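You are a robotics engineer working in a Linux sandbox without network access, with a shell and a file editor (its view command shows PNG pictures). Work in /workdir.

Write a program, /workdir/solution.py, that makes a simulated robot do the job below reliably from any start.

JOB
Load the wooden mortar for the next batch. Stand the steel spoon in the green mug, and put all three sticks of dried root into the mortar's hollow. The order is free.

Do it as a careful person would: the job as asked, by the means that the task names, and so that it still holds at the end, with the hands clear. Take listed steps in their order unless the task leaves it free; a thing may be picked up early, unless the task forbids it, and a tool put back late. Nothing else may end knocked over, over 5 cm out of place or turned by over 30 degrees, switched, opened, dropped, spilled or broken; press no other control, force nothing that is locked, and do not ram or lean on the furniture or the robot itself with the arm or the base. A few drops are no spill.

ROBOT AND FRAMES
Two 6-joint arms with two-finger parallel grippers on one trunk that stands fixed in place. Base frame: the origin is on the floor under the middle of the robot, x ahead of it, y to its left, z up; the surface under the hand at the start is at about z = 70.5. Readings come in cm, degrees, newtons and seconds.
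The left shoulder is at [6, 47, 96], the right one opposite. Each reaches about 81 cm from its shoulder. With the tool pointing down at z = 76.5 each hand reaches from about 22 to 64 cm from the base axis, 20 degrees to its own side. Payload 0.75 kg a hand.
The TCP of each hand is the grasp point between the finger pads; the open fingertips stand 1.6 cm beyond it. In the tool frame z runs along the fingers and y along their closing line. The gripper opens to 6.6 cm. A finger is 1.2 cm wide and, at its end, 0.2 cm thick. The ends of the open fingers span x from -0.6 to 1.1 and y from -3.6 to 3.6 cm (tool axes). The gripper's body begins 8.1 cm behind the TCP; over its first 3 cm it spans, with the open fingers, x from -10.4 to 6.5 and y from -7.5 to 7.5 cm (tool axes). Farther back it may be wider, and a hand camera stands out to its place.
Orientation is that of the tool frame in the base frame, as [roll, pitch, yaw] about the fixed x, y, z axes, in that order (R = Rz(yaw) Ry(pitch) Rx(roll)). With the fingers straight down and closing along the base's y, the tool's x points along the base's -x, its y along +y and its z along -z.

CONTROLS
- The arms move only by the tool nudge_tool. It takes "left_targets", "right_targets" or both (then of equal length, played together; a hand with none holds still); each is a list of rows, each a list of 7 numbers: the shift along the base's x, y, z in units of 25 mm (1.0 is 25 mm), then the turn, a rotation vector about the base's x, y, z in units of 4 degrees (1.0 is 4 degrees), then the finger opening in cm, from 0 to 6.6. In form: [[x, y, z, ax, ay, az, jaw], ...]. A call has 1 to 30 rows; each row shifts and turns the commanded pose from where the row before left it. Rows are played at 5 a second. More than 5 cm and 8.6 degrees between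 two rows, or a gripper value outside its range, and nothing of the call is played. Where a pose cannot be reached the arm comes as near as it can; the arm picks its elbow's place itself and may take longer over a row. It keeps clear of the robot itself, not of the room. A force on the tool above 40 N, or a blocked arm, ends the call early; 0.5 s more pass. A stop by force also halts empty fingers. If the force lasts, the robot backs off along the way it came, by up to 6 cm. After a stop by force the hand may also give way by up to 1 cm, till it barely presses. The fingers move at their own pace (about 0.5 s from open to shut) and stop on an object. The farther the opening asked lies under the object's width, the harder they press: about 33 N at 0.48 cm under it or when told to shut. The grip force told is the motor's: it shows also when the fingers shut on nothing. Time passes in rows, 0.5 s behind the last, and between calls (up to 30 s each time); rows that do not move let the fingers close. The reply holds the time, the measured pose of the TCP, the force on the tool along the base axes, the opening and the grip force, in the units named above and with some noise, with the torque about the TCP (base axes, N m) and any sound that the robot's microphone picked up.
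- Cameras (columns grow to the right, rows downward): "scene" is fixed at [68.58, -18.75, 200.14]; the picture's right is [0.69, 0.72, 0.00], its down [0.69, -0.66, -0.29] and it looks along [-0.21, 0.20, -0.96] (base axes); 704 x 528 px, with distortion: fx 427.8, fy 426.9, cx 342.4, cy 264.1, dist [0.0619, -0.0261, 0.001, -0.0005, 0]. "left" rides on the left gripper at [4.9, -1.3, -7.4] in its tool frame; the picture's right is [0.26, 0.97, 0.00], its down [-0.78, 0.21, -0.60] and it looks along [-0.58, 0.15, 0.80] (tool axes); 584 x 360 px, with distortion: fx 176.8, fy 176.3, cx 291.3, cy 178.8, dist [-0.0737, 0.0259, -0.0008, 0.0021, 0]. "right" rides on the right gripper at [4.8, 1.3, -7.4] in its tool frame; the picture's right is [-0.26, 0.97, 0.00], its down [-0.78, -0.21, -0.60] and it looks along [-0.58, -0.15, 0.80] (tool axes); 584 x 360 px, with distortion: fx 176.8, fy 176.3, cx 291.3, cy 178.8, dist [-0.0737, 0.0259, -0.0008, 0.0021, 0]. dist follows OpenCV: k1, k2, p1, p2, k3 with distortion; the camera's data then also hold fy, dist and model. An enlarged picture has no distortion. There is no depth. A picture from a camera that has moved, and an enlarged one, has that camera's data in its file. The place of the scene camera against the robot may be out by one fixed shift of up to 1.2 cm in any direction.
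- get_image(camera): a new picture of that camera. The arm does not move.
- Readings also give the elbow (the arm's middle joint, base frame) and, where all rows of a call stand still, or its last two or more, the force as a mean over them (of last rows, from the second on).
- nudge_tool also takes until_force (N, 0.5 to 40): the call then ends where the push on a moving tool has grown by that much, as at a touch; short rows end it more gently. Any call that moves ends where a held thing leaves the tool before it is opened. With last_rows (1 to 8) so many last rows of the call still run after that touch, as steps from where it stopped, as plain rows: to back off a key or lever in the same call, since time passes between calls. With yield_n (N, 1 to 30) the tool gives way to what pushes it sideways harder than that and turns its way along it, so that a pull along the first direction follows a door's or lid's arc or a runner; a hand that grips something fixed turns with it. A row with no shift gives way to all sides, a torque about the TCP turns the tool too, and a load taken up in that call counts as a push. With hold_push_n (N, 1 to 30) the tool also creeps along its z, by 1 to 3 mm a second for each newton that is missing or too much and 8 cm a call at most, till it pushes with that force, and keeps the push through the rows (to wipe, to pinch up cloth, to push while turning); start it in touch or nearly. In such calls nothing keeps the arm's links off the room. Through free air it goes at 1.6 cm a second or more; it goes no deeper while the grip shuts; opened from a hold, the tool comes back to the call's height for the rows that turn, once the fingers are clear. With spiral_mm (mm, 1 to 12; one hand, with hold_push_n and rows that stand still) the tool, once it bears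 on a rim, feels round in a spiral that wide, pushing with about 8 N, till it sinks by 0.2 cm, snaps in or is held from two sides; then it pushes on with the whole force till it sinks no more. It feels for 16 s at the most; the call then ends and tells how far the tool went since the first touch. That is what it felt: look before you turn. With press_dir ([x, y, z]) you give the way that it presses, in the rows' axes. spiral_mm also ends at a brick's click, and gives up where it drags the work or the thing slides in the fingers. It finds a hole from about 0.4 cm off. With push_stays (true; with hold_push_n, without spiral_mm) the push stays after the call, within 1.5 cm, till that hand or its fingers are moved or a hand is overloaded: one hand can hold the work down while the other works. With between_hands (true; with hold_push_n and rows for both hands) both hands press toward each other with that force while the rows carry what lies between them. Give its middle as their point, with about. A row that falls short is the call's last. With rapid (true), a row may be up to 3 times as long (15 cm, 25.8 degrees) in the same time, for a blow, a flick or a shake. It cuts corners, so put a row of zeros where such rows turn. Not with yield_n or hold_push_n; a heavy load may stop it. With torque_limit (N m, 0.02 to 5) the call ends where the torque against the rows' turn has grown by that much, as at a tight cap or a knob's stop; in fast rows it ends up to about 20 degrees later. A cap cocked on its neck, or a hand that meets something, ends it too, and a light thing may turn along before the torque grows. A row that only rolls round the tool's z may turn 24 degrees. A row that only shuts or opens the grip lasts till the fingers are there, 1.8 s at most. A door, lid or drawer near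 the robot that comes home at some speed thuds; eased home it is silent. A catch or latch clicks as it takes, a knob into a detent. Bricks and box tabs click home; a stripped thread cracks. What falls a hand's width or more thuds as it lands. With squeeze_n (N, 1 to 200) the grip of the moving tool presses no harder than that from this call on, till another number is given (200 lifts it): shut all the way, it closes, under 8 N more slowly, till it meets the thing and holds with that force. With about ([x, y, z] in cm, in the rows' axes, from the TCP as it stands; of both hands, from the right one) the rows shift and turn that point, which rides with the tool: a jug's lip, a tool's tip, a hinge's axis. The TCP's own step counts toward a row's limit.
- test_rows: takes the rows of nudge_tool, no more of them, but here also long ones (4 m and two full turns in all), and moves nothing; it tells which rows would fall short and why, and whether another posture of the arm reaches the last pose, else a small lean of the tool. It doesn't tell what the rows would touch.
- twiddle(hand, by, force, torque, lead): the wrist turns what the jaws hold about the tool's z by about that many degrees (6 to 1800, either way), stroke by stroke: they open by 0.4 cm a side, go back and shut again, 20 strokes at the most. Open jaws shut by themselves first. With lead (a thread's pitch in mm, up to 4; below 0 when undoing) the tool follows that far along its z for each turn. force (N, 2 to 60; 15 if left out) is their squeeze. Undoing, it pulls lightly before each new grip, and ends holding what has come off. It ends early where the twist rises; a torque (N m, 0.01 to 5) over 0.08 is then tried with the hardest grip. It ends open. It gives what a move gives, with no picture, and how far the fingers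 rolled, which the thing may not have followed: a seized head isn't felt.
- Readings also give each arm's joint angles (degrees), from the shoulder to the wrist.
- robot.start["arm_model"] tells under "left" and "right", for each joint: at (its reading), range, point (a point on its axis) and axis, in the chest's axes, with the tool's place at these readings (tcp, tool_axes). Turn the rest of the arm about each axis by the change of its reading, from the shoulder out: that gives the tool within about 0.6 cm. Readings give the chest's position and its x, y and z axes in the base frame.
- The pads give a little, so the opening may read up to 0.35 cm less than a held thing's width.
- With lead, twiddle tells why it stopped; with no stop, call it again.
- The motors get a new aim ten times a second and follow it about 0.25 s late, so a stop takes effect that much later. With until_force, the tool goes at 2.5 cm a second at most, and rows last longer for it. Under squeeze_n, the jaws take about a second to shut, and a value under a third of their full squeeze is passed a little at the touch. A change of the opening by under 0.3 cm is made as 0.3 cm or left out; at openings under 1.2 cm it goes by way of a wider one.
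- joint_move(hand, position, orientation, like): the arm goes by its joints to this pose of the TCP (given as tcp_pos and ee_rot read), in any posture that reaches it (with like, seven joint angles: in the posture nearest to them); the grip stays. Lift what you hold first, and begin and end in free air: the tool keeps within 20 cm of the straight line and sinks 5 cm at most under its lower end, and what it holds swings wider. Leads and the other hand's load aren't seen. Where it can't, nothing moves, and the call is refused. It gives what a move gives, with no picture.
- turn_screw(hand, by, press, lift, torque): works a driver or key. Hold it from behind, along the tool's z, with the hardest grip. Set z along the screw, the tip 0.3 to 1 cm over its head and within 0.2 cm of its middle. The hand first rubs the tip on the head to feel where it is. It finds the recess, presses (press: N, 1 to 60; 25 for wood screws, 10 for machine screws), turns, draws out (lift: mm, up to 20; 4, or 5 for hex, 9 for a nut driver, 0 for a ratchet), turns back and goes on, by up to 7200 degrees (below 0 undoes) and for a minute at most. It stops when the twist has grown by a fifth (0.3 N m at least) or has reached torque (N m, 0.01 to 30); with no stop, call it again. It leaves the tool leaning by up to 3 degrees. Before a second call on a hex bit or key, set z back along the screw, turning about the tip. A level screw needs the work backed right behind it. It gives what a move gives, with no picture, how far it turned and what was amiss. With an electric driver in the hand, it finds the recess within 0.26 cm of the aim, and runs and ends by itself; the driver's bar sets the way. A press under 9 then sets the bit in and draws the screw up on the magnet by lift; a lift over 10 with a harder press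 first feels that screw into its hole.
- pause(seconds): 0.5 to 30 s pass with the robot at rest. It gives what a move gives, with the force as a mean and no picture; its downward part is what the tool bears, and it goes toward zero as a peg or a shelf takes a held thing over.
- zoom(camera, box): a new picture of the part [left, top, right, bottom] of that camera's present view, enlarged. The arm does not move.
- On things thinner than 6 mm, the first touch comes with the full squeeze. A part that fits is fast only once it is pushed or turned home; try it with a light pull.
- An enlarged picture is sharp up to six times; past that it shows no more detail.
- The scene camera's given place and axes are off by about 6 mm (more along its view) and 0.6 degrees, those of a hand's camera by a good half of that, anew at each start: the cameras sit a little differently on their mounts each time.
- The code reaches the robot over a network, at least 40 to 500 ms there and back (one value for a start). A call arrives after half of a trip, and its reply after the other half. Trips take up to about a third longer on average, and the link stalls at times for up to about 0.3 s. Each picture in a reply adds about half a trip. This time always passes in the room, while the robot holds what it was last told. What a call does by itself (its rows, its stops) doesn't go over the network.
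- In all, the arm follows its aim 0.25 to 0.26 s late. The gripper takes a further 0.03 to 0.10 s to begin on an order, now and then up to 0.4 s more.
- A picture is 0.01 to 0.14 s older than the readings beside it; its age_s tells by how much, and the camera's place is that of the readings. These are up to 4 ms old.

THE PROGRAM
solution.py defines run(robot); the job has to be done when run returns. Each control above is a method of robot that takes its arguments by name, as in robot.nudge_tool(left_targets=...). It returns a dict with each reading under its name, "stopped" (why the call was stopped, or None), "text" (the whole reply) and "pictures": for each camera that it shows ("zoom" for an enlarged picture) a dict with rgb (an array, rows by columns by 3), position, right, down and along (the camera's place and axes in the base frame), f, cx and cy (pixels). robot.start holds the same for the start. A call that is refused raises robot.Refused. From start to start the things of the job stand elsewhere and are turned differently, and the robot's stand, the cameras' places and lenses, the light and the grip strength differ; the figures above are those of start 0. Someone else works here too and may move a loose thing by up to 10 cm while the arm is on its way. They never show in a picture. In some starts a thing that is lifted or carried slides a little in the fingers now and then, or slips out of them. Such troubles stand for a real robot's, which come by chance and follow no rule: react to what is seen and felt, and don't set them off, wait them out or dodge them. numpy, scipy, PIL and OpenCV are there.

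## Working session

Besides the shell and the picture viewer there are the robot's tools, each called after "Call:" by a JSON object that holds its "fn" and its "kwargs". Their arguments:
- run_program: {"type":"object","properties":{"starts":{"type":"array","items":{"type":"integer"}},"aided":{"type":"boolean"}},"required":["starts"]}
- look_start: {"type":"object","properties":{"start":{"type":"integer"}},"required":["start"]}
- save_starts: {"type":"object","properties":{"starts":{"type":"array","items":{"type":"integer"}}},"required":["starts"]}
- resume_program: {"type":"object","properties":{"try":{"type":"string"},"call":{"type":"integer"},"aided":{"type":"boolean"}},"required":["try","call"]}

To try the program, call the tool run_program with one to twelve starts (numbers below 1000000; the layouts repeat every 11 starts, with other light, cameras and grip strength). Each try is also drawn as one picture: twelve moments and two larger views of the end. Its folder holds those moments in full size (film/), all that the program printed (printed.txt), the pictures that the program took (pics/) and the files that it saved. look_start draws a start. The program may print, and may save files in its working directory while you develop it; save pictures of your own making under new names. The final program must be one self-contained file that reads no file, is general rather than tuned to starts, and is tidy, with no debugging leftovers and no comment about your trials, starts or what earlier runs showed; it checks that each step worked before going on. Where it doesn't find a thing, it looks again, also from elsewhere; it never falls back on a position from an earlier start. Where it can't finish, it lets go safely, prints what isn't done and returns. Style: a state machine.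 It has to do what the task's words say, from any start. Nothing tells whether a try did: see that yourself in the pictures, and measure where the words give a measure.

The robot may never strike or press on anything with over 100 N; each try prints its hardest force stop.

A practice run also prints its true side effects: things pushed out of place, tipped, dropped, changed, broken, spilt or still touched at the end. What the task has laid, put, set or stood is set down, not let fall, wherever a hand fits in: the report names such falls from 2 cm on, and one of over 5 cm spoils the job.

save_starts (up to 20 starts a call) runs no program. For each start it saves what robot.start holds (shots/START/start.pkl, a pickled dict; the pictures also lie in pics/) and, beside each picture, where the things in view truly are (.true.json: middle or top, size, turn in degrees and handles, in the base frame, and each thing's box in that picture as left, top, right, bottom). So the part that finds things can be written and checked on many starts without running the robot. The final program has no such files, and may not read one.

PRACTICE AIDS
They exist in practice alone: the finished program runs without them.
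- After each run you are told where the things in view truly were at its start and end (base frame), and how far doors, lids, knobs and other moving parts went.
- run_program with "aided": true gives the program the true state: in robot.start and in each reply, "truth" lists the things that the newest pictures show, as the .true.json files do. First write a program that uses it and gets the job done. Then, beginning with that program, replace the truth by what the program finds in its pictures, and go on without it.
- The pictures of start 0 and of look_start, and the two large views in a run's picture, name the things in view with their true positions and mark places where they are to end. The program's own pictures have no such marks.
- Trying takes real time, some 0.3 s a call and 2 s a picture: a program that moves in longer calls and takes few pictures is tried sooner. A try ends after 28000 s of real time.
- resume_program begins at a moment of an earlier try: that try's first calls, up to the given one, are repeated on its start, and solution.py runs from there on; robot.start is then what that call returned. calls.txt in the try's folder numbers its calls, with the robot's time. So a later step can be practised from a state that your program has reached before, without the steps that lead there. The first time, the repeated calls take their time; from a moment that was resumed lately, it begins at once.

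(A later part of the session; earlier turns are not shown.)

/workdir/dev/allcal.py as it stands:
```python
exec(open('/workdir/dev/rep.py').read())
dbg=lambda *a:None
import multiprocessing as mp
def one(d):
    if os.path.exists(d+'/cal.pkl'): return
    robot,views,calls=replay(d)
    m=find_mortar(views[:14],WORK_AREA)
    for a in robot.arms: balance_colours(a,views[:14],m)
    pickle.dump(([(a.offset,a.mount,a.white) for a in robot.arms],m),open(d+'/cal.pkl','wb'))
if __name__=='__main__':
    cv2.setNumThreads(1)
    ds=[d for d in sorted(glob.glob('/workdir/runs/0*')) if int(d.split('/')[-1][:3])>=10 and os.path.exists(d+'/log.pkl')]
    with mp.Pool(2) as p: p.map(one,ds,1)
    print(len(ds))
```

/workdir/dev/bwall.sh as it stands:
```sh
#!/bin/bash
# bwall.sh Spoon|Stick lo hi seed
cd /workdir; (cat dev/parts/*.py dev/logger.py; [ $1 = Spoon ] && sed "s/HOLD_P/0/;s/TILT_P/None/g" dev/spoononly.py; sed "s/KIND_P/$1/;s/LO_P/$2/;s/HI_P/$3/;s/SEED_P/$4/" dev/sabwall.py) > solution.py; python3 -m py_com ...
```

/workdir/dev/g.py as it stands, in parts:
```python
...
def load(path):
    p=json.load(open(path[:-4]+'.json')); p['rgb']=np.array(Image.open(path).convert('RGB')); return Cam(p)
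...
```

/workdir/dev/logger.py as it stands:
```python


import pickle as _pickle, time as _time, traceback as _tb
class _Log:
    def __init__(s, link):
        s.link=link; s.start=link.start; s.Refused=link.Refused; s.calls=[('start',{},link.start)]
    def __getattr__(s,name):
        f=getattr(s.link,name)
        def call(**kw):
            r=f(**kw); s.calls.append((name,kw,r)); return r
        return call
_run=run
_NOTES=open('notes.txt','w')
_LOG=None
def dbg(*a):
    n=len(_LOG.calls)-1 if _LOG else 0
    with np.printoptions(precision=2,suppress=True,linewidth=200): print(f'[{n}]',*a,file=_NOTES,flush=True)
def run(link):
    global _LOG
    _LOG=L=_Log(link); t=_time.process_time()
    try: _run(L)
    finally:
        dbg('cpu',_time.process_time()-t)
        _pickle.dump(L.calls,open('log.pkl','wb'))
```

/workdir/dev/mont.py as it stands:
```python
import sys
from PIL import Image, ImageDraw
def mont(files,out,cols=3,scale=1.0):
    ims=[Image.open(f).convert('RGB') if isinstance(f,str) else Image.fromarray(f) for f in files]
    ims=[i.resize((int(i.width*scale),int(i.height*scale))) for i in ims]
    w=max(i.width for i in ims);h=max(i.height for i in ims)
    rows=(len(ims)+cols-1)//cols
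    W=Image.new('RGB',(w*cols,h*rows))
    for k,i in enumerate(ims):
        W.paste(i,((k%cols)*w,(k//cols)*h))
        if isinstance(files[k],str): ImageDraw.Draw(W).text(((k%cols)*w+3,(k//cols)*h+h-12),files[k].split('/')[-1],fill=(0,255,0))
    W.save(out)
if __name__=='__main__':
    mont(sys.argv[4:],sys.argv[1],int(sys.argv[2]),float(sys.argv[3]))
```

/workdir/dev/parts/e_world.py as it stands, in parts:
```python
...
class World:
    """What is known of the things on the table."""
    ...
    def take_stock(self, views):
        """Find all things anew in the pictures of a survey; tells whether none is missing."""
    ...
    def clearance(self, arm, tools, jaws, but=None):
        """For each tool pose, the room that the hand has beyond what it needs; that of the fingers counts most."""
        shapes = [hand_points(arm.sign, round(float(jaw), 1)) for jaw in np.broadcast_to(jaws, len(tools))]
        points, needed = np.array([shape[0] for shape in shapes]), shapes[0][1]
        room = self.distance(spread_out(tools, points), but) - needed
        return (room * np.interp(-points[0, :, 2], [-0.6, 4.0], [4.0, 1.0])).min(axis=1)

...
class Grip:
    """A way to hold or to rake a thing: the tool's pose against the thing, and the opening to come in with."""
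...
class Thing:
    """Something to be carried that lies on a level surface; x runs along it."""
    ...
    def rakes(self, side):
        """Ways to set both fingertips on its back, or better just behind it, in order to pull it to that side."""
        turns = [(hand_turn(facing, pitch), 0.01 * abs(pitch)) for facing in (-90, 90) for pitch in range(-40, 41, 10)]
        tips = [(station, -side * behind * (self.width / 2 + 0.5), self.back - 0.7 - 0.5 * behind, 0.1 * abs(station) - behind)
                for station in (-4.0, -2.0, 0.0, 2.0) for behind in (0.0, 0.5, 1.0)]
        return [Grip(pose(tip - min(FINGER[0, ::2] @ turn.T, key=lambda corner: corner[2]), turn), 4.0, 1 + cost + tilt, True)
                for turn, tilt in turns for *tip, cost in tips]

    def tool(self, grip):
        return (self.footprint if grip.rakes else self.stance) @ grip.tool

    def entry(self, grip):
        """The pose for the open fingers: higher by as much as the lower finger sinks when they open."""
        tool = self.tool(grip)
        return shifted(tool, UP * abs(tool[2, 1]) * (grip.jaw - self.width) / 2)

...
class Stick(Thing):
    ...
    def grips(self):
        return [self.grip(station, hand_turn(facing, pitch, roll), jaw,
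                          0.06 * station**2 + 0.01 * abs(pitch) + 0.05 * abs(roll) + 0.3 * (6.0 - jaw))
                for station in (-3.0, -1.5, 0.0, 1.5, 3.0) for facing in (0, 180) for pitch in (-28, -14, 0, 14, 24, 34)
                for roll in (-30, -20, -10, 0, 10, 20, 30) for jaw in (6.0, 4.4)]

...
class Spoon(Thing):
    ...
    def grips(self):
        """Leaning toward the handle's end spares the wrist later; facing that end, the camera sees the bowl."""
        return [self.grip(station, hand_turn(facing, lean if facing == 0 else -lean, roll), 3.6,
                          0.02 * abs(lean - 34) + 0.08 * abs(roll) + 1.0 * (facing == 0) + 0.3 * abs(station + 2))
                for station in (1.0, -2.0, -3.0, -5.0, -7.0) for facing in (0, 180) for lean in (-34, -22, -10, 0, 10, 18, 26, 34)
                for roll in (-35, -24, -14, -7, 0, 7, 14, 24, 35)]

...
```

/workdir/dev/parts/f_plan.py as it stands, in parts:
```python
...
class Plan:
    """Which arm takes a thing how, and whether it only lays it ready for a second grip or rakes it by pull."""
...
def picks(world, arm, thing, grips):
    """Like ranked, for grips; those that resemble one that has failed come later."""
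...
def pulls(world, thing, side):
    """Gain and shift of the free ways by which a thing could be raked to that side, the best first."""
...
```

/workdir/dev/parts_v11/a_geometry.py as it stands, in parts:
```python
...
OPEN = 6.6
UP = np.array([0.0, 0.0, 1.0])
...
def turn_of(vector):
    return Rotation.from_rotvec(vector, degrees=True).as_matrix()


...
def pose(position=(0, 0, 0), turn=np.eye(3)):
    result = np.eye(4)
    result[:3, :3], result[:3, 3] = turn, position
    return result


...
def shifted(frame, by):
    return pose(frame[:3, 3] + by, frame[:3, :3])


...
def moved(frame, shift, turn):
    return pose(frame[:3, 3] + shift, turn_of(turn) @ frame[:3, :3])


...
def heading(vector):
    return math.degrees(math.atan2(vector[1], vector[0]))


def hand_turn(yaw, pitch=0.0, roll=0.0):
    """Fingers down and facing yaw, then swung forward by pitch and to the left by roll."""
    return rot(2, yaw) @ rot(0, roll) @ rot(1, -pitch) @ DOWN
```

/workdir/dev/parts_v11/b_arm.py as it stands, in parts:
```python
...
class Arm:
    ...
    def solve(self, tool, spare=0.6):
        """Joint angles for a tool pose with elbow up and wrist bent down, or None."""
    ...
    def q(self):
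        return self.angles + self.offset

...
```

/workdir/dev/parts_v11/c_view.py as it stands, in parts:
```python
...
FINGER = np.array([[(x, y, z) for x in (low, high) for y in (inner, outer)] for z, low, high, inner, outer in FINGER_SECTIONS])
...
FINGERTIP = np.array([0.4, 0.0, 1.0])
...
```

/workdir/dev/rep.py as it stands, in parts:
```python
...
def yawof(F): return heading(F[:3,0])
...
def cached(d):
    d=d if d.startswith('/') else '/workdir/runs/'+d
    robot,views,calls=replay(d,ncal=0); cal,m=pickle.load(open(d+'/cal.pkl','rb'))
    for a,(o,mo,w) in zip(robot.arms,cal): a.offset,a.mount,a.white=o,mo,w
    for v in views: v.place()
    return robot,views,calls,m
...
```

```bash
cd /workdir && dev/bwall.sh Spoon -1.0 6.0 1 && cat dev/n.sh dev/s.sh && cat dev/t40.py
```

```text
1726 solution.py
#!/bin/bash
# n.sh rundir from to : notes without noise
grep -v -E "^\[[0-9]+\] (stick|hollow|mug |again|held|==)" runs/$1/notes.txt | grep -v "^ \[" | awk -F'[][]' -v a=$2 -v b=$3 '$2>=a && $2<=b' | cut -c1-130
#!/bin/bash
# s.sh pattern rundirs... : selected notes
p=$1; shift; for d in "$@"; do echo "-- $d"; grep -E "^\[[0-9]+\] ($p)" $d/notes.txt | cut -c1-${W:-110}; done
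# offline planner test: things dropped by the wall, with raking
exec(open('/workdir/dev/rep.py').read())
import multiprocessing as mp
dbg=lambda *a:None
if len(sys.argv)>4: exec(open(sys.argv[4]).read())
def world_of(d):
    f=d+'/world.pkl'
    if not os.path.exists(f):
        robot,views,c,m=cached(d); pickle.dump((m,find_mug(views[:14],WORK_AREA),find_tubs(views[:14]),c[0][2],find_spoon(views[:14],around(m,30),MORTAR_TOP,m)[1]),open(f,'wb'))
    w=World(); w.mortar,w.mug,w.tubs,st,sp=pickle.load(open(f,'rb')); l=_L(); l.start=st; return Robot(l),w,sp
def one(args):
    d,kind,N=args
    robot,w,sp=world_of(d); rng=np.random.default_rng(startof(d)); out=[]
    while len(out)<N:
        if kind=='spoon':
            u=rng.uniform(0.1,0.9); p=sp[:3,3]*(1-u)+w.mug[:3,3]*u+rng.normal(0,3,3); p[2]=TABLE+SPOON_RISE
            th=Spoon(pose(p,rot(2,yawof(sp)+rng.normal(0,30))@rot(0,rng.choice([14,-14,180]))),TABLE); w.spoon=th
        else:
            p=w.mortar[:3,3]+[rng.uniform(-12,14),rng.uniform(8,30),0]; p[2]=TABLE+1.15
            th=Stick(pose(p,rot(2,rng.uniform(0,180))),TABLE); w.sticks=[th]; w.standing=True; w.spoon=None
        pts=apply(th.frame,th.points)
        gap=w.distance(pts+3*UP,th).min()
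        if gap<0.2 or pts[:,0].min()<w.mortar[0,3]-16: continue
        wall=mortar_distance(apply(inverse(w.mortar),pts)).min()
        if wall>5: continue
        t=time.time(); ang=abs(wrap(yawof(th.frame)-yawof(w.mortar),180))
        for k in range(4):
            plan=make_plan(w,robot,th)
            if not plan or plan.pull is None: break
            th.frame=shifted(th.frame,plan.pull)
        ok=bool(plan) and plan.pull is None
        roll=ok and abs(np.degrees(np.arcsin(plan.grip.tool[2,1])))
        out.append((ok,wall,mug_distance(apply(inverse(w.mug),pts),False).min(),ang,k,roll,time.time()-t,startof(d),p.round()))
    return out
if __name__=='__main__':
    cv2.setNumThreads(1); kind,N=sys.argv[1],int(sys.argv[2])
    with mp.Pool(2) as p: R=sum(p.map(one,[(d,kind,N) for d in runs(20,20)],1),[])
    print(len(R),'ok',np.mean([r[0] for r in R]).round(2),'good',np.mean([r[0] and r[5]<21 for r in R]).round(2),'rakes',np.bincount([r[4] for r in R]),'time',np.percentile([r[6] for r in R],[50,90,100]))
    for r in [r for r in R if not(r[0] and r[5]<21)][:int(sys.argv[3])]: print(r[0],'wall %.1f mug %.1f ang %.0f rakes %d roll %.0f'%r[1:6],r[7],r[8])
```

Call:
{"fn": "run_program", "kwargs": {"starts": [76,78,79,81,84,85], "aided": true}}

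```text
start 76: the program ran to its end; ended at 140 s after 85 calls; force stops 0; side effects: none; picture: runs/023_start76/film.png
truly, at the start (base frame, cm): steel spoon middle [44.2, -14.2, 83.8], turned -88.0 degrees; mug middle [34.3, -44.0, 75.2], turned -65.0 degrees; phone stand middle [88.2, 56.9, 89.5], turned -143.0 degrees; stick of dried root middle [30.0, 23.2, 71.6], turned 63.0 degrees; wooden mortar middle [34.5, -5.1, 76.7], turned -88.0 degrees; stick of dried root middle [44.2, 25.0, 71.7], turned -75.0 degrees; stick of dried root middle [38.6, 33.3, 71.6], turned 1.0 degrees
truly, at the end (base frame, cm): steel spoon middle [35.2, -40.1, 79.7], turned -158.0 degrees; mug middle [34.3, -44.0, 75.2], turned -65.0 degrees; phone stand middle [88.2, 56.9, 89.5], turned -143.0 degrees; stick of dried root middle [30.0, 23.2, 71.6], turned 63.0 degrees; wooden mortar middle [34.5, -5.1, 76.7], turned -88.0 degrees; stick of dried root middle [44.2, 25.0, 71.7], turned -75.0 degrees; stick of dried root middle [38.6, 33.3, 71.6], turned 1.0 degrees; flat brush middle [58.5, -42.5, 71.3], turned -62.0 degrees; bristles of the flat brush middle [64.0, -53.0, 71.3], turned to 1.3 degrees (shut -45.0, open 45.0); blue pail middle [63.3, 45.3, 80.4], turned -90.0 degrees
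truly, parts that move: bristles of the flat brush turns from -45 (shut) to 45 (open) degrees: 1.3 at the start, 1.3 to 1.3 on the way, 1.3 at the end
carry: dropped on purpose
Not done: only 0 of the sticks are in the hollow

start 78: the program ran to its end; ended at 122 s after 82 calls; force stops 0; side effects: none; picture: runs/023_start78/film.png
truly, at the start (base frame, cm): steel spoon middle [43.3, -22.1, 83.8], turned -133.0 degrees; mug middle [38.7, -42.8, 75.2], turned -103.0 degrees; phone stand middle [83.9, 78.5, 89.5], turned -5.0 degrees; stick of dried root middle [37.6, 25.9, 71.6], turned 129.0 degrees; wooden mortar middle [42.9, -8.7, 76.7], turned -133.0 degrees; stick of dried root middle [47.3, 28.2, 71.7], turned 61.0 degrees; stick of dried root middle [39.3, 36.9, 71.6], turned -179.0 degrees
truly, at the end (base frame, cm): steel spoon middle [40.5, -43.3, 78.8], turned 119.0 degrees; mug middle [38.7, -42.8, 75.2], turned -103.0 degrees; phone stand middle [83.9, 78.5, 89.5], turned -5.0 degrees; stick of dried root middle [37.6, 25.9, 71.6], turned 129.0 degrees; wooden mortar middle [42.9, -8.7, 76.7], turned -133.0 degrees; stick of dried root middle [47.3, 28.2, 71.7], turned 61.0 degrees; stick of dried root middle [39.3, 36.9, 71.6], turned -179.0 degrees; flat brush middle [63.5, -42.5, 71.3], turned -62.0 degrees; bristles of the flat brush middle [69.0, -53.0, 71.3], turned to 1.3 degrees (shut -45.0, open 45.0); blue pail middle [68.3, 45.3, 80.4], turned -90.0 degrees
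truly, parts that move: bristles of the flat brush turns from -45 (shut) to 45 (open) degrees: 1.3 at the start, 1.3 to 1.3 on the way, 1.3 at the end
carry: dropped on purpose
Not done: only 0 of the sticks are in the hollow

start 79: the program ran to its end; ended at 157 s after 91 calls; force stops 0; side effects: none; picture: runs/023_start79/film.png
truly, at the start (base frame, cm): steel spoon middle [33.5, -1.2, 83.8], turned 179.0 degrees; mug middle [41.6, -32.3, 75.2], turned 52.0 degrees; phone stand middle [78.2, 72.7, 89.5], turned -19.0 degrees; stick of dried root middle [32.5, 36.8, 71.6], turned 175.0 degrees; wooden mortar middle [43.1, 8.1, 76.7], turned 179.0 degrees; stick of dried root middle [35.8, 25.3, 71.7], turned -168.0 degrees; stick of dried root middle [44.0, 47.2, 71.6], turned 86.0 degrees; blue pail middle [63.3, 45.3, 80.4], turned -90.0 degrees
truly, at the end (base frame, cm): steel spoon middle [40.9, -31.1, 78.7], turned -98.0 degrees; mug middle [41.6, -32.3, 75.2], turned 52.0 degrees; phone stand middle [78.2, 72.7, 89.5], turned -19.0 degrees; stick of dried root middle [32.5, 36.8, 71.6], turned 175.0 degrees; wooden mortar middle [43.1, 8.1, 76.7], turned 179.0 degrees; stick of dried root middle [35.8, 25.3, 71.7], turned -168.0 degrees; stick of dried root middle [44.0, 47.2, 71.6], turned 86.0 degrees; flat brush middle [58.5, -42.5, 71.3], turned -62.0 degrees; blue pail middle [63.3, 45.3, 80.4], turned -90.0 degrees; bristles of the flat brush middle [64.0, -53.0, 71.3], turned to 1.3 degrees (shut -45.0, open 45.0)
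truly, parts that move: bristles of the flat brush turns from -45 (shut) to 45 (open) degrees: 1.3 at the start, 1.3 to 1.3 on the way, 1.3 at the end
carry: dropped on purpose
recover: the right arm cannot move on in a straight line
Not done: only 0 of the sticks are in the hollow

start 81: the program ran to its end; ended at 234 s after 143 calls; force stops 0; side effects: none; picture: runs/023_start81/film.png
truly, at the start (base frame, cm): steel spoon middle [51.3, -16.4, 83.8], turned -80.0 degrees; mug middle [46.6, -43.5, 75.2], turned 62.0 degrees; phone stand middle [81.0, 73.0, 89.5], turned -10.0 degrees; stick of dried root middle [38.8, 26.5, 71.6], turned 29.0 degrees; wooden mortar middle [40.4, -8.6, 76.7], turned -80.0 degrees; stick of dried root middle [47.0, 24.0, 71.7], turned -90.0 degrees; stick of dried root middle [43.3, 42.1, 71.6], turned 104.0 degrees
truly, at the end (base frame, cm): steel spoon middle [51.7, -26.0, 71.5], turned -160.0 degrees; mug middle [46.6, -43.5, 75.2], turned 62.0 degrees; phone stand middle [81.0, 73.0, 89.5], turned -10.0 degrees; stick of dried root middle [42.9, -7.6, 76.8], turned -62.0 degrees; wooden mortar middle [40.4, -8.6, 76.7], turned -80.0 degrees; stick of dried root middle [37.8, -9.6, 77.0], turned -55.0 degrees; stick of dried root middle [40.3, -7.9, 76.1], turned 122.0 degrees; blue pail middle [68.3, 45.3, 80.4], turned -90.0 degrees; white dosing cup middle [73.2, 41.4, 74.1], turned -90.0 degrees
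truly, parts that move: bristles of the flat brush turns from -45 (shut) to 45 (open) degrees: 1.3 at the start, 1.3 to 1.3 on the way, 1.3 at the end
carry: dropped on purpose
Not done: the spoon does not stand in the mug

start 84: the program ran to its end; ended at 129 s after 83 calls; force stops 0; side effects: none; picture: runs/023_start84/film.png
truly, at the start (base frame, cm): steel spoon middle [38.9, -20.9, 83.8], turned -159.0 degrees; mug middle [46.2, -43.8, 75.2], turned -22.0 degrees; phone stand middle [88.8, 55.1, 89.5], turned -83.0 degrees; stick of dried root middle [35.0, 21.5, 71.6], turned 136.0 degrees; wooden mortar middle [44.5, -8.8, 76.7], turned -159.0 degrees; stick of dried root middle [47.9, 21.4, 71.7], turned 122.0 degrees; stick of dried root middle [40.2, 37.7, 71.6], turned 102.0 degrees
truly, at the end (base frame, cm): steel spoon middle [44.8, -40.4, 78.8], turned -90.0 degrees; mug middle [46.2, -43.8, 75.2], turned -22.0 degrees; phone stand middle [88.8, 55.1, 89.5], turned -83.0 degrees; stick of dried root middle [35.0, 21.5, 71.6], turned 136.0 degrees; wooden mortar middle [44.5, -8.8, 76.7], turned -159.0 degrees; stick of dried root middle [47.9, 21.4, 71.7], turned 122.0 degrees; stick of dried root middle [40.2, 37.7, 71.6], turned 102.0 degrees; flat brush middle [63.5, -47.5, 71.3], turned -62.0 degrees; bristles of the flat brush middle [69.0, -58.0, 71.3], turned to 1.3 degrees (shut -45.0, open 45.0); blue pail middle [68.3, 40.3, 80.4], turned -90.0 degrees
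truly, parts that move: bristles of the flat brush turns from -45 (shut) to 45 (open) degrees: 1.3 at the start, 1.3 to 1.3 on the way, 1.3 at the end
carry: dropped on purpose
Not done: only 0 of the sticks are in the hollow

start 85: the program ran to its end; ended at 190 s after 98 calls; force stops 0; side effects: none; picture: runs/023_start85/film.png
truly, at the start (base frame, cm): steel spoon middle [51.1, -3.5, 83.8], turned -5.0 degrees; mug middle [45.0, -38.4, 75.2], turned 84.0 degrees; phone stand middle [81.8, 81.5, 89.5], turned -80.0 degrees; stick of dried root middle [37.1, 19.2, 71.6], turned 69.0 degrees; wooden mortar middle [40.9, -12.1, 76.7], turned -5.0 degrees; stick of dried root middle [46.5, 25.8, 71.7], turned -140.0 degrees; stick of dried root middle [43.0, 40.9, 71.6], turned -105.0 degrees
truly, at the end (base frame, cm): steel spoon middle [45.9, -37.6, 78.9], turned -99.0 degrees; mug middle [45.0, -38.4, 75.2], turned 84.0 degrees; phone stand middle [81.8, 81.5, 89.5], turned -80.0 degrees; stick of dried root middle [37.1, 19.2, 71.6], turned 69.0 degrees; wooden mortar middle [40.9, -12.1, 76.7], turned -5.0 degrees; stick of dried root middle [46.5, 25.8, 71.7], turned -140.0 degrees; stick of dried root middle [43.0, 40.9, 71.6], turned -105.0 degrees; flat brush middle [63.6, -42.6, 71.3], turned -62.0 degrees; bristles of the flat brush middle [69.1, -53.1, 71.3], turned to 1.3 degrees (shut -45.0, open 45.0); blue pail middle [68.3, 45.3, 80.4], turned -90.0 degrees
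truly, parts that move: bristles of the flat brush turns from -45 (shut) to 45 (open) degrees: 1.3 at the start, 1.3 to 1.3 on the way, 1.3 at the end
carry: dropped on purpose
Not done: only 0 of the sticks are in the hollow
```

```bash
cd /workdir && W=130 dev/s.sh "plan|TROUBLE|SABO|width|seen|== rake|== lay" runs/023_start*
```

```text
-- runs/023_start76
[21] plan spoon [ 44.45 -14.23  84.12] right False 0.9846718983412289 [ 0.24 -0.2  -0.95] None
[24] seen [ 0.14 -0.04 -0.18] [1.94 1.81 0.31]
[26] seen [ 0.01 -0.03  0.  ] [ 0.07 -1.75 -0.08]
[30] width 0.78 [ 1.4  2.8 12.2] [ 0.01 -0.06 -0.38]
[32] SABOTAGE 0.31285117987739275 [ 47.31 -20.78  87.7 ]
[34] TROUBLE dropped on purpose
[60] plan spoon [ 36.79 -31.81  71.43] right False 3.625018737775224 [ 0.37 -0.23 -0.9 ] None
[64] seen [-0.08  0.26 -0.01] [ 4.11  3.87 -0.38]
[66] seen [ 0.02  0.07 -0.  ] [-1.3  -1.24  0.24]
[70] width 0.74 [-4.2 -3.   6.8] [-0.15 -0.11 -0.02]
-- runs/023_start78
[21] plan spoon [ 42.58 -22.6   83.97] right False 0.8644890819932206 [ 0.03 -0.31 -0.95] None
[24] seen [-0.1  -0.03 -0.08] [ 1.17 -0.87  0.59]
[26] seen [-0.07 -0.   -0.01] [-0.94 -1.01 -0.07]
[30] width 0.78 [-0.1  2.6  8.5] [-0.01  0.04 -0.22]
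[32] SABOTAGE -0.9786886807667211 [ 43.99 -22.45  88.42]
[34] TROUBLE dropped on purpose
[60] plan spoon [ 42.38 -24.25  83.99] right False 0.7778241352168616 [-0.09 -0.38 -0.92] None
[63] seen [-0.14 -0.04 -0.11] [ 0.26 -1.22  0.11]
[65] seen [0.   0.02 0.01] [-3.   -2.78  0.4 ]
[69] width 0.76 [ 8.3  7.3 12.7] [-0.06 -0.05 -0.24]
-- runs/023_start79
[21] plan spoon [33.7  -1.37 84.03] right False 1.823441567106661 [-0.2  -0.1  -0.98] None
[24] seen [-0.08 -0.18 -0.08] [-3.88 -0.95  0.26]
[26] seen [ 0.18  0.05 -0.02] [2.26 0.07 0.4 ]
[30] width 0.74 [-1.  -3.3  7.1] [ 0.13  0.11 -0.18]
[32] SABOTAGE 1.8273414229985958 [36.62 -4.73 87.86]
[34] TROUBLE dropped on purpose
[37] TROUBLE the right arm cannot move on in a straight line
[60] plan spoon [38.17 -6.42 71.7 ] right False -4.018006933685578 [ 0.01  0.64 -0.77] [-0.09 -7.    0.  ]
[63] seen [-0.01  0.13 -0.27] [-5.61 -2.75  0.76]
[65] seen [-0.2   0.37  0.07] [-3.99  0.46 -2.5 ]
[65] == rake
[69] plan spoon [ 37.86 -12.92  71.5 ] right False 0.4948770147044176 [-0.44  0.12 -0.89] None
[71] seen [ 0.19 -0.4  -0.04] [ 5.22 -0.99  6.76]
[73] seen [-0.04  0.03  0.01] [ 1.24  0.11 -0.08]
[77] width 0.78 [ 1.7 -0.9  8.9] [-0.29 -0.06 -0.16]
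-- runs/023_start81
[21] plan spoon [ 51.15 -16.24  84.14] right False 0.8997775521245112 [ 0.26 -0.16 -0.95] None
[24] seen [-0.14 -0.18 -0.28] [ 1.55  0.35 -0.01]
[26] seen [-0.07 -0.01  0.02] [ 0.27 -1.86  0.25]
[31] width 0.79 [-3.5 -0.7 14.2] [-0.01 -0.02 -0.46]
[33] SABOTAGE 2.3033800916639993 [ 46.05 -25.86  88.66]
[35] TROUBLE dropped on purpose
[61] plan stick of root [42.8  42.4  71.65] left False 2.127107923375412 [ 0.14 -0.54 -0.83] None
[64] seen [ 0.2 -0.   0. ] [0. 0. 0.]
[66] seen [ 0.4 -1.4  0. ] [0. 0. 0.]
[69] width 2.66 [-6.6 -0.3  4.6] [ 0.03 -0.04  0.  ]
[82] plan stick of root [44.2  29.8  71.65] left False 2.0014293589056344 [-0.24  0.02 -0.97] None
[84] seen [ 2.4 -5.6  0. ] [  0.   0. -88.]
[84] plan stick of root [38.4  26.4  71.65] left False 1.98177134400319 [ 0.34  0.22 -0.91] None
[86] seen [-0.  0.  0.] [ 0.  0. -4.]
[88] seen [-0. -0.  0.] [0. 0. 4.]
[91] width 2.81 [-5.1  5.6  7.4] [ 0.02  0.07 -0.03]
[102] plan stick of root [46.6  24.2  71.65] left False 2.7886738563580953 [-0.18 -0.24 -0.96] None
[104] seen [0.4 0.  0. ] [0. 0. 4.]
[106] seen [-0.2 -0.2  0. ] [0. 0. 0.]
[110] width 2.99 [-9.3  5.   7.4] [ 0.07 -0.02 -0.05]
-- runs/023_start84
[21] plan spoon [ 38.67 -21.24  83.97] right False 0.8289737652356866 [-0.1  -0.3  -0.95] None
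[24] seen [-0.23 -0.14 -0.05] [ 0.2  -0.94  0.21]
[26] seen [ 0.06  0.05 -0.01] [-1.44 -0.31  0.71]
[30] width 0.77 [-1.  -1.1  9.9] [ 0.11 -0.31 -0.35]
[32] SABOTAGE 0.6903736564819409 [ 40.74 -23.77  88.44]
[34] TROUBLE dropped on purpose
[60] plan spoon [ 40.94 -30.03  71.56] right False 1.894834285366091 [-0.32  0.23 -0.92] None
[63] seen [-0.13  0.03  0.02] [ 1.01  0.58 -0.25]
[65] seen [-0.04 -0.    0.  ] [ 0.69  0.4  -0.17]
[69] width 0.74 [-13.2  -6.   12.2] [ 0.02  0.17 -0.28]
-- runs/023_start85
[21] plan spoon [51.49 -3.9  84.07] right False 1.2134425943551945 [ 0.23  0.23 -0.95] None
[24] seen [0.22 0.48 0.14] [-1.47  0.17 -0.18]
[26] seen [0.06 0.01 0.01] [ 0.48 -0.03 -0.03]
[30] width 0.76 [-16.5 -16.5   4. ] [-0.05  0.04 -0.18]
[32] SABOTAGE -0.012135242766105003 [ 50.3  -22.67  89.97]
[34] TROUBLE dropped on purpose
[58] plan spoon [ 59.97 -31.38  71.49] right False 4.900063791633578 [ 0.26  0.03 -0.96] None
[61] seen [-0.26  0.36 -0.03] [-0.88  0.88  0.51]
[63] seen [ 0.18 -0.18  0.01] [-0.25  0.35  0.46]
[68] width 0.8 [-7.6 -1.6 12.6] [0.08 0.08 0.07]
[69] == lay_down
[75] plan spoon [ 27.2  -10.27  85.26] right False 0.3339539964248001 [-0.04 -0.55 -0.83] None
[77] seen [ 1.77 -0.05 -1.25] [ 0.13 16.48 15.15]
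[77] plan spoon [ 28.98 -10.32  84.01] right False 0.6846094189050322 [-0.21 -0.33 -0.92] None
[79] seen [ 0.07  0.06 -0.13] [-0.75 -2.27  0.01]
[81] seen [-0.09  0.06  0.04] [-0.28  1.05 -0.32]
[85] width 0.74 [ 4.6  8.6 13.5] [-0.    0.26 -0.39]
```

```bash
cd /workdir && dev/n.sh 023_start79 30 40; cat dev/rep.py; cat dev/t36.py; cat dev/t39.py; sed -n 1,400p runs/023_start81/notes.txt | awk -F'[][]' '$2>=55 && $2<=61' | cut -c1-150
```

```text
[30] width 0.74 [-1.  -3.3  7.1] [ 0.13  0.11 -0.18]
[31] straight right [-0.04  0.03  1.01] [ 1.07 -0.59  0.05] F [20.5 29.3 -2.1] 0.74
[31] goal 0.2875032488267986 [ 40.55 -32.4   82.69] [-0.27  0.83 -0.48]
[31] viewpoint 1.4830513233845999 [ 45.15 -25.37  86.48] [ 0.2  -0.16 -0.97]
[32] SABOTAGE 1.8273414229985958 [36.62 -4.73 87.86]
[34] TROUBLE dropped on purpose
[37] straight right [ 0.05 -0.15 -0.39] [-0.69  0.3   0.11] F [-18.  -22.2  -5.1] 4.66
[37] TROUBLE the right arm cannot move on in a straight line
[39] travel right [-0.2  -0.24 -0.68] [-1.22 -0.04 -0.34] 6.55
import sys,pickle,glob,os,json,time; sys.path.insert(0,'/workdir/dev')
def dbg(*a):
    with np.printoptions(precision=2,suppress=True,linewidth=200): print(*a)
for _p in sorted(glob.glob('/workdir/dev/parts/*.py')): exec(compile(open(_p).read(),_p,'exec'))
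from mont import mont
from g import truth
np.set_printoptions(precision=2,suppress=True,linewidth=220)
class _L: pass
def replay(d,ncal=14):
    calls=pickle.load(open(d+'/log.pkl','rb')); l=_L(); l.start=calls[0][2]; robot=Robot(l); views=[]; T=None
    for n,(name,kw,r) in enumerate(calls[1:],1):
        if 'left_tcp_pos' in r: robot.note(r)
        if name in('get_image','zoom') and kw['camera']!='scene':
            arm=getattr(robot,kw['camera']); v=View(r['pictures']['zoom' if name=='zoom' else arm.name],arm); arm.view=v; v.n=n; v.zoomed=name=='zoom'; v.truth=r.get('truth'); v.width=arm.width; views.append(v)
            if len(views)==ncal: robot.share=calibrate(robot.arms,views)
    return robot,views,calls
def startof(d): return int(d.rstrip('/').split('start')[-1])
def rect(v,frame,xr,yr,res,gamma=0.7,grid=None):
    u,w=np.meshgrid(np.arange(xr[0],xr[1],res),np.arange(yr[1],yr[0],-res))
    m=v.project(apply(frame,np.stack([u,w,0*u],-1))).astype(np.float32)
    im=cv2.remap(v.rgb,m[...,0],m[...,1],cv2.INTER_LINEAR); ok=cv2.remap(v.free,m[...,0],m[...,1],cv2.INTER_NEAREST)
    im=(255*(im/255.)**gamma).astype(np.uint8); im[ok==0]//=3
    if grid:
        for a in np.arange(np.ceil(xr[0]/grid)*grid,xr[1],grid):
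            for b in np.arange(np.ceil(yr[0]/grid)*grid,yr[1],grid): cv2.circle(im,(int(round((a-xr[0])/res)),int(round((yr[1]-b)/res))),1,(255,0,0) if a and b else (0,255,255),-1)
    return im
def tpose(t,z=None):
    c=list(t['centre']); c[2]=c[2] if z is None else z; return pose(c,rot(2,t['yaw']))

def fast(s):
    robot,views,calls=replay(f'/workdir/runs/006_start{s}',ncal=0)
    for a,(o,m) in zip(robot.arms,pickle.load(open('/workdir/dev/cal.pkl','rb'))[s]): a.offset,a.mount=o,m
    for v in views: v.place()
    return robot,views
def yawof(F): return heading(F[:3,0])
def wrap(a,p=360): return (a+p/2)%p-p/2
def cached(d):
    d=d if d.startswith('/') else '/workdir/runs/'+d
    robot,views,calls=replay(d,ncal=0); cal,m=pickle.load(open(d+'/cal.pkl','rb'))
    for a,(o,mo,w) in zip(robot.arms,cal): a.offset,a.mount,a.white=o,mo,w
    for v in views: v.place()
    return robot,views,calls,m
def runs(lo=10,hi=999): return [d for d in sorted(glob.glob('/workdir/runs/0*')) if lo<=int(d.split('/')[-1][:3])<=hi and os.path.exists(d+'/cal.pkl')]
exec(open('/workdir/dev/rep.py').read())
dbg=lambda *a:None
ims=[]
for d in sys.argv[1:]:
    robot,views,calls,m=cached(d)
    t=[t for c in calls for t in (c[2].get('truth') or []) if 'spoon' in t['name']][-1]; c=np.array(t['centre'])
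    V=views[-14:]; best=min(V,key=lambda v:unit(c-v.eye)[2]+3*(1-sample(v.free,v.project(c+circle(6,12))[None],0).mean())+2*behind_mortar(m,v.eye,c+circle(3,12)).mean())
    im=rect(best,pose((c[0],c[1],72)),(-20,20),(-20,20),0.125).copy(); cv2.putText(im,d[-2:],(4,20),0,0.7,(255,255,0),2); ims.append(im)
ims+=[ims[0]*0]*(-len(ims)%4)
cv2.imwrite('/workdir/v/a.png',np.vstack([np.hstack(ims[i:i+4]) for i in range(0,len(ims),4)])[...,::-1])
exec(open('/workdir/dev/rep.py').read())
dbg=lambda *a:None
class Rb: pass
for d,w,arms in pickle.load(open('/workdir/dev/wall.pkl','rb')):
    sp=w.spoon; rb=Rb(); rb.arms=arms
    for k in range(3):
        t=time.time(); p=make_plan(w,rb,sp)
        if not p: print(d,'none',[(len(list(picks(w,arms[1],sp,sp.rakes(s)))),pulls(w,sp,s)[:1]) for s in(-1,1)]); break
        print(d,p.arm.name,p.relay,round(p.cost,1),sp.tool(p.grip)[:3,2],p.pull,p.grip.rakes and apply(p.grip.tool,(1,0,1.6)),'%.1fs'%(time.time()-t))
        if p.pull is None: break
        sp.frame=shifted(sp.frame,p.pull)
[61] hollow 0.804624697214254 [40.3  -8.5  82.76]
[61] mug 0.7848895353833988 [ 45.66 -44.9   80.19] 33.629809886347154
[61] leaning [ 0.1  -0.03  0.1   0.19]
[61] leaning [0.16 0.22 0.07 0.13]
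[61] spoon 83.0 [0.4  0.42 0.38 0.39 0.42 0.35 0.31 0.31 0.33]
[61] leaning [0.09 0.1  0.15 0.17]
[61] spoon 70.5 [0.8  0.78 0.82 0.47 0.47 0.46 0.42 0.41 0.39]
[61] stick 83.0 0.25579550862312317 [ 38.1 -17.9] 172.0
[61] stick 70.5 0.9071752429008484 [46.6 24.2] 92.0
[61] stick 70.5 0.8825470209121704 [42.8 42.4] 104.0
[61] stick 70.5 0.830439567565918 [38.4 26.4] 32.0
[61] == choose
[61] plan stick of root [42.8  42.4  71.65] left False 2.127107923375412 [ 0.14 -0.54 -0.83] None
[61] == approach
```

View /workdir/runs/023_start81/film.png

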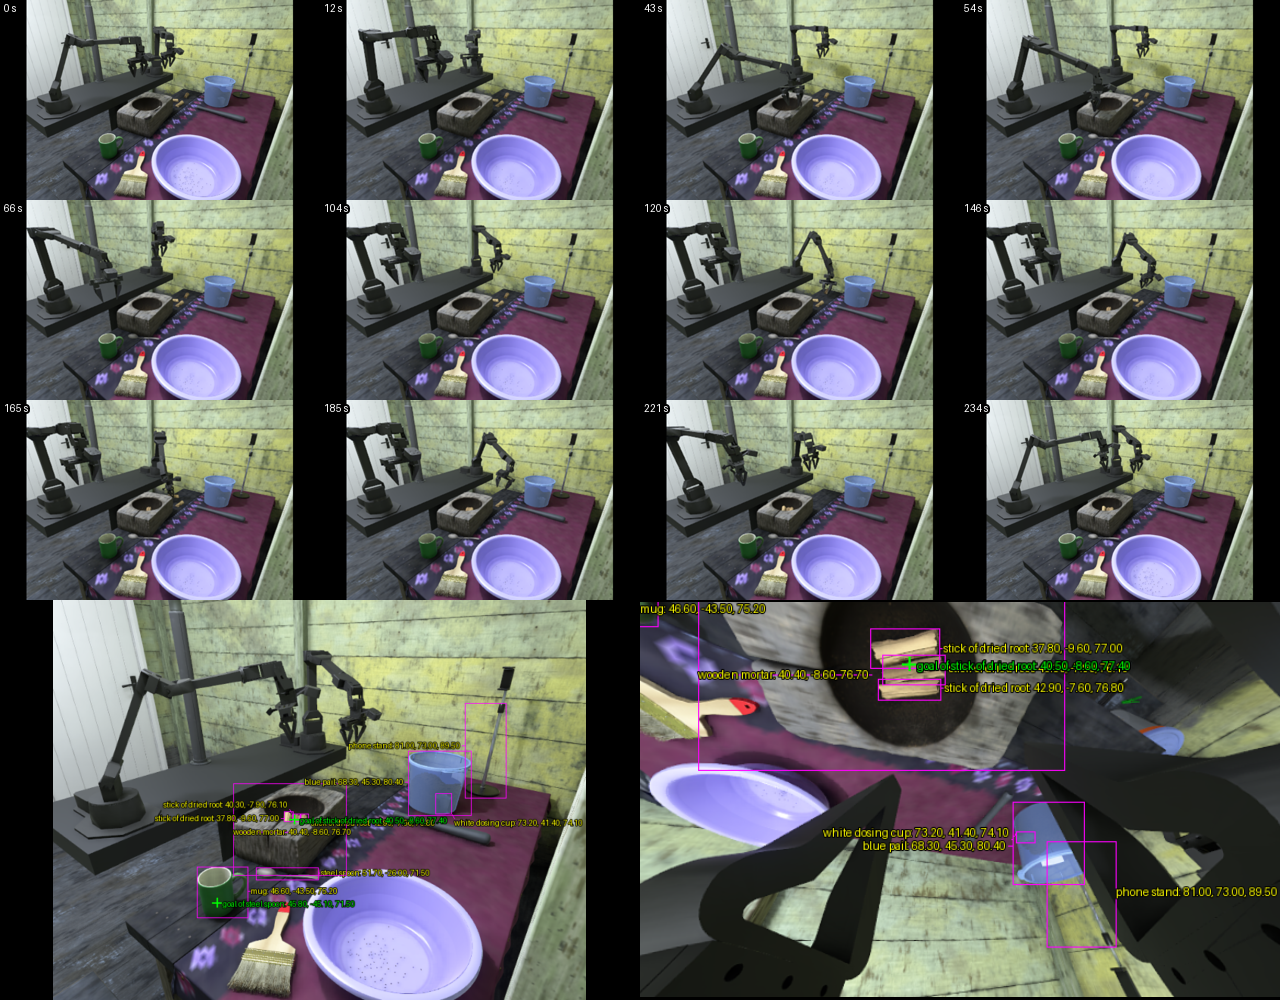

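```bash
cd /workdir && OMP_NUM_THREADS=1 python3 dev/allcal.py >/dev/null 2>&1; cat > dev/t41.py <<'EOF'
# add the state after the drop to wall.pkl
exec(open('/workdir/dev/rep.py').read())
dbg=lambda *a:None
W=pickle.load(open('/workdir/dev/wall.pkl','rb'))
for arg in sys.argv[1:]:
    d,n=arg.split(':'); robot,views,calls,m=cached(d)
    V=[v for v in views if v.n<=int(n)][-14:]
    w=World(); w.take_stock(V); sp=w.spoon
    print(d,sp.frame[:3,3],yawof(sp.frame),w.mug[:3,3],w.tubs)
    for a in robot.arms: a.view=None
    W=[x for x in W if x[0]!=d]+[(d,w,robot.arms)]
    for a in robot.arms:
        print(a.name,'picks',[(round(c,1),sp.tool(sp.grips()[i])[:3,2]) for c,i in itertools.islice(picks(w,a,sp,sp.grips()),3)])
        for s in(-1,1): print(' side',s,len(list(picks(w,a,sp,sp.rakes(s)))),pulls(w,sp,s)[:2])
pickle.dump(W,open('/workdir/dev/wall.pkl','wb'))
EOF
OMP_NUM_THREADS=1 python3 dev/t41.py 023_start81:61
```

```text
023_start81 [ 51.58 -25.82  71.27] -159.43255280503263 [ 45.66 -44.9   80.  ] [(array([67.93, 45.67, 90.55]), 10.6), (array([ 84.61, -33.38,  80.39]), 16.5)]
left picks []
 side -1 0 []
 side 1 0 [(np.float64(6.662671162523514), array([ 2.46, -6.55,  0.  ])), (np.float64(6.362671162523514), array([ 0.68, -6.97,  0.  ]))]
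right picks []
 side -1 19 []
 side 1 3 [(np.float64(6.662671162523514), array([ 2.46, -6.55,  0.  ])), (np.float64(6.362671162523514), array([ 0.68, -6.97,  0.  ]))]
```

```bash
cd /workdir && cat > dev/t42.py <<'EOF'
exec(open('/workdir/dev/rep.py').read())
dbg=lambda *a:None
d,w,arms=pickle.load(open('/workdir/dev/wall.pkl','rb'))[-1]; sp=w.spoon; arm=arms[1]
rakes=sp.rakes(1); ways=pulls(w,sp,1)
for cost,i in picks(w,arm,sp,rakes):
    T=sp.entry(rakes[i]); print(cost,T[:3,3],T[:3,2],T[:3,0],arm.solve(T))
    for gain,pull in ways[:6]:
        tools=np.array([shifted(T,s*pull) for s in(.3,.6,1)])
        print('   ',round(gain,1),pull,w.clearance(arm,tools,OPEN,sp),arm.solve(tools[-1],spare=2.5) is not None)
import collections
why=collections.Counter()
for g in rakes:
    T=sp.entry(g); q=arm.solve(T); c=w.clearance(arm,T[None],g.jaw,sp)[0]
    why[(round(heading(T[:3,0])/90),tuple(T[:2,2].round(1)),q is not None and q[4]>22,bool(c>0))]+=1
for k,v in sorted(why.items()): print([float(x) if not isinstance(x,tuple) else [float(y) for y in x] for x in k],v)
EOF
OMP_NUM_THREADS=1 python3 dev/t42.py
```

```text
2.504898283063045 [ 49.99 -27.27  72.19] [-0.23  0.6  -0.77] [-0.27  0.72  0.64] [ 9.03 54.35 80.51 44.82 63.31 51.02]
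    6.7 [ 2.46 -6.55  0.  ] [-1.12 -1.48 -2.15] True
    6.4 [ 0.68 -6.97  0.  ] [-1.16 -1.48 -2.85] True
    6.4 [ 4.07 -5.69  0.  ] [-0.66 -1.39 -1.35] True
    6.1 [ 5.41 -4.45  0.  ] [-0.2  -1.16 -0.81] True
    6.0 [ 5.23 -7.32  0.  ] [-0.91 -1.75 -0.57] True
    5.8 [ 6.37 -2.9   0.  ] [-0.22 -1.16 -0.49] False
2.5631190879296746 [ 53.55 -25.37  72.64] [-0.23  0.6  -0.77] [ 0.27 -0.72 -0.64] [  10.46   59.84   66.99   42.91   68.34 -122.03]
    6.7 [ 2.46 -6.55  0.  ] [ 0.03 -0.37 -0.19] False
    6.4 [ 0.68 -6.97  0.  ] [-0.32 -1.11 -1.39] True
    6.4 [ 4.07 -5.69  0.  ] [ 0.48 -0.19 -1.64] False
    6.1 [ 5.41 -4.45  0.  ] [ 0.72 -0.98 -3.09] False
    6.0 [ 5.23 -7.32  0.  ] [ 0.25 -0.85 -2.46] False
    5.8 [ 6.37 -2.9   0.  ] [ 0.48 -1.51 -3.48] False
2.6663379556497917 [ 53.74 -25.87  72.19] [-0.23  0.6  -0.77] [-0.27  0.72  0.64] [ 9.89 60.63 66.32 42.73 68.57 57.52]
    6.7 [ 2.46 -6.55  0.  ] [-0.35 -0.68 -0.55] False
    6.4 [ 0.68 -6.97  0.  ] [-0.73 -1.45 -1.11] True
    6.4 [ 4.07 -5.69  0.  ] [ 0.11 -0.36 -1.75] False
    6.1 [ 5.41 -4.45  0.  ] [ 0.49 -1.18 -3.25] False
    6.0 [ 5.23 -7.32  0.  ] [ 0.02 -1.   -2.51] False
    5.8 [ 6.37 -2.9   0.  ] [ 0.24 -1.73 -3.71] False
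[-1.0, [-0.2, 0.5], 1.0, 0.0] 12
[-1.0, [-0.2, 0.6], 0.0, 0.0] 3
[-1.0, [-0.2, 0.6], 1.0, 0.0] 8
[-1.0, [-0.2, 0.6], 1.0, 1.0] 1
[-1.0, [-0.1, 0.2], 1.0, 0.0] 12
[-1.0, [-0.1, 0.3], 1.0, 0.0] 12
[-1.0, [0.0, 0.0], 1.0, 0.0] 12
[-1.0, [0.1, -0.3], 1.0, 0.0] 12
[-1.0, [0.1, -0.2], 1.0, 0.0] 12
[-1.0, [0.2, -0.6], 0.0, 0.0] 6
[-1.0, [0.2, -0.6], 1.0, 0.0] 6
[-1.0, [0.2, -0.5], 0.0, 0.0] 3
[-1.0, [0.2, -0.5], 1.0, 0.0] 9
[1.0, [-0.2, 0.5], 1.0, 0.0] 12
[1.0, [-0.2, 0.6], 0.0, 0.0] 3
[1.0, [-0.2, 0.6], 1.0, 0.0] 7
[1.0, [-0.2, 0.6], 1.0, 1.0] 2
[1.0, [-0.1, 0.2], 1.0, 0.0] 12
[1.0, [-0.1, 0.3], 1.0, 0.0] 12
[1.0, [0.0, 0.0], 1.0, 0.0] 12
[1.0, [0.1, -0.3], 1.0, 0.0] 12
[1.0, [0.1, -0.2], 1.0, 0.0] 12
[1.0, [0.2, -0.6], 0.0, 0.0] 6
[1.0, [0.2, -0.6], 1.0, 0.0] 6
[1.0, [0.2, -0.5], 0.0, 0.0] 3
[1.0, [0.2, -0.5], 1.0, 0.0] 9
```

```bash
cd /workdir && grep -n "FINGER" dev/parts/*.py | head -20; cat > /tmp/p1.py <<'EOF'
def rake_plan(world, robot, thing):
    best = Plan(cost=0.0)
    for side, arm in itertools.product((-1, 1), robot.arms):
        rakes, ways = thing.rakes(side), pulls(world, thing, side)
        for cost, index in itertools.islice(picks(world, arm, thing, rakes), NR):
            start = thing.entry(rakes[index])
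            lean = np.degrees(np.cross(UP, start[:3, 2]))
            for (gain, pull), righting in itertools.product(ways, RIGHT):
                if cost + 0.5*righting - gain < best.cost:
                    turn = righting * lean
                    shift = pull + (np.eye(3) - turn_of(turn)) @ start[:3, :3] @ FINGERTIP
                    tools = np.array([moved(start, share * shift, share * turn) for share in (0.3, 0.6, 1.0)])
                    if arm.solve(tools[-1], spare=2.5) is not None and world.clearance(arm, tools, OPEN, thing).min() > 0:
                        best = Plan(arm, rakes[index], False, cost + 0.5*righting - gain, pull)
    return best
NR=8; RIGHT=(0,0.5,1.0)
EOF
cat > /tmp/p2.py <<'EOF'
exec(open('/tmp/p1.py').read())
def rakes(self, side):
        turns = [(hand_turn(facing+skew, pitch), 0.01 * abs(pitch)+0.02*abs(skew)) for facing in (-90, 90) for skew in (-20,0,20) for pitch in range(-40, 41, 10)]
        tips = [(station, -side * behind * (self.width / 2 + 0.5), self.back - 0.7 - 0.5 * behind, 0.1 * abs(station) - behind)
                for station in (-6,-4.0, -2.0, 0.0, 2.0,4) for behind in (0.0, 0.5, 1.0)]
        return [Grip(pose(tip - min(FINGER[0, ::2] @ turn.T, key=lambda corner: corner[2]), turn), 4.0, 1 + cost + tilt, True)
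                for turn, tilt in turns for *tip, cost in tips]
Thing.rakes=rakes; NR=16
EOF
export OMP_NUM_THREADS=1; time python3 dev/t40.py spoon 6 0; time python3 dev/t40.py spoon 6 0 /tmp/p1.py; time python3 dev/t40.py spoon 6 30 /tmp/p2.py
```

```text
dev/parts/c_view.py:6:FINGER_SECTIONS = np.array([(1.6, -0.3, 1.0, 0.0, 0.25), (-3.6, -2.0, 2.0, 0.5, 2.1), (-5.2, -2.75, 2.75, 0.6, 2.55),
dev/parts/c_view.py:8:FINGER = np.array([[(x, y, z) for x in (low, high) for y in (inner, outer)] for z, low, high, inner, outer in FINGER_SECTIONS])
dev/parts/c_view.py:9:FINGERTIP_EDGE = np.array([(1.47, 1.58, -1.5), (0.92, 0.0, 1.6), (-0.11, 0.0, 1.6), (-1.2, 0.3, -1.5)])
dev/parts/c_view.py:10:FINGERTIP = np.array([0.4, 0.0, 1.0])
dev/parts/c_view.py:72:        parts = [(FINGER[k:k + 2].reshape(-1, 3) + [0, width / 2, 0]) * [1, side, 1]
dev/parts/c_view.py:73:                 for side in (-1, 1) for k in range(len(FINGER) - 1)]
dev/parts/c_view.py:126:    outline = Outline([(FINGERTIP_EDGE + [0, view.width / 2, 0]) * [1, side, 1] for side in (-1, 1)], 0.25)
dev/parts/c_view.py:129:    return apply(max(fits, key=lambda fit: fit[0])[1], FINGERTIP)
dev/parts/c_view.py:148:    tips = {arm: (fingertips(own[arm]), apply(own[arm][0].tool, FINGERTIP)) for arm in arms}
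dev/parts/e_world.py:45:        low, high, inner, outer = (np.interp(-z, -FINGER_SECTIONS[:, 0], values) for values in FINGER_SECTIONS.T[1:])
dev/parts/e_world.py:199:        tips = np.vstack([(FINGER[0] + [0, self.width / 2, 0]) * [1, side, 1] for side in (-1, 1)])
dev/parts/e_world.py:201:        beside = self.pinch_point(station) - turn[:, 0] * FINGERTIP[0]
dev/parts/e_world.py:209:        return [Grip(pose(tip - min(FINGER[0, ::2] @ turn.T, key=lambda corner: corner[2]), turn), 4.0, 1 + cost + tilt, True)
66 ok 0.74 good 0.58 rakes [51 15] time [0.74 0.87 1.  ]
66 ok 0.76 good 0.59 rakes [49 17] time [0.72 0.87 1.04]
66 ok 0.77 good 0.61 rakes [48 18] time [0.87 1.02 1.32]
False wall 3.6 mug 1.0 ang 73 rakes 0 roll 0 77 [ 39. -39.  71.]
True wall 2.6 mug 4.3 ang 8 rakes 1 roll 24 78 [ 47. -27.  71.]
False wall 2.9 mug 2.3 ang 6 rakes 0 roll 0 80 [ 40. -24.  71.]
True wall 0.5 mug 1.5 ang 21 rakes 0 roll 35 80 [ 40. -25.  71.]
False wall 0.5 mug 4.5 ang 3 rakes 0 roll 0 80 [ 44. -21.  71.]
True wall 3.1 mug 1.4 ang 20 rakes 0 roll 24 80 [ 46. -25.  71.]
False wall 3.2 mug 1.9 ang 3 rakes 0 roll 0 80 [ 44. -24.  71.]
True wall 1.2 mug 6.2 ang 71 rakes 1 roll 35 81 [ 49. -29.  71.]
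True wall 1.3 mug 1.6 ang 54 rakes 0 roll 24 81 [ 47. -33.  71.]
True wall 0.5 mug 4.5 ang 61 rakes 0 roll 24 81 [ 48. -31.  71.]
True wall 2.4 mug 1.1 ang 53 rakes 0 roll 24 81 [ 53. -30.  71.]
False wall 1.3 mug 11.3 ang 4 rakes 0 roll 0 81 [ 57. -21.  71.]
False wall 3.4 mug 2.2 ang 21 rakes 0 roll 0 82 [ 47. -42.  71.]
True wall 2.5 mug 5.5 ang 3 rakes 0 roll 35 82 [ 44. -39.  71.]
False wall 1.5 mug 4.7 ang 24 rakes 0 roll 0 82 [ 52. -39.  71.]
False wall 0.5 mug 1.5 ang 57 rakes 0 roll 0 83 [ 49. -34.  71.]
False wall 3.3 mug 0.7 ang 78 rakes 0 roll 0 83 [ 49. -34.  71.]
False wall 1.8 mug 2.6 ang 76 rakes 0 roll 0 83 [ 52. -33.  71.]
True wall 0.9 mug 10.1 ang 12 rakes 1 roll 24 84 [ 42. -26.  71.]
True wall 3.2 mug 10.2 ang 1 rakes 1 roll 24 84 [ 39. -29.  71.]
True wall 3.0 mug 7.0 ang 20 rakes 0 roll 35 84 [ 40. -30.  71.]
False wall 1.6 mug 4.6 ang 2 rakes 0 roll 0 85 [ 51. -28.  71.]
False wall 0.4 mug 3.5 ang 17 rakes 0 roll 0 85 [ 45. -29.  71.]
False wall 2.0 mug 1.6 ang 23 rakes 0 roll 0 85 [ 45. -30.  71.]
False wall 1.7 mug 4.0 ang 11 rakes 0 roll 0 85 [ 47. -29.  71.]
False wall 4.4 mug 0.8 ang 6 rakes 0 roll 0 85 [ 49. -32.  71.]
real	0m20.644s
user	0m36.766s
sys	0m0.093s

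real	0m20.793s
user	0m36.855s
sys	0m0.077s

real	0m24.184s
user	0m43.604s
sys	0m0.060s
```

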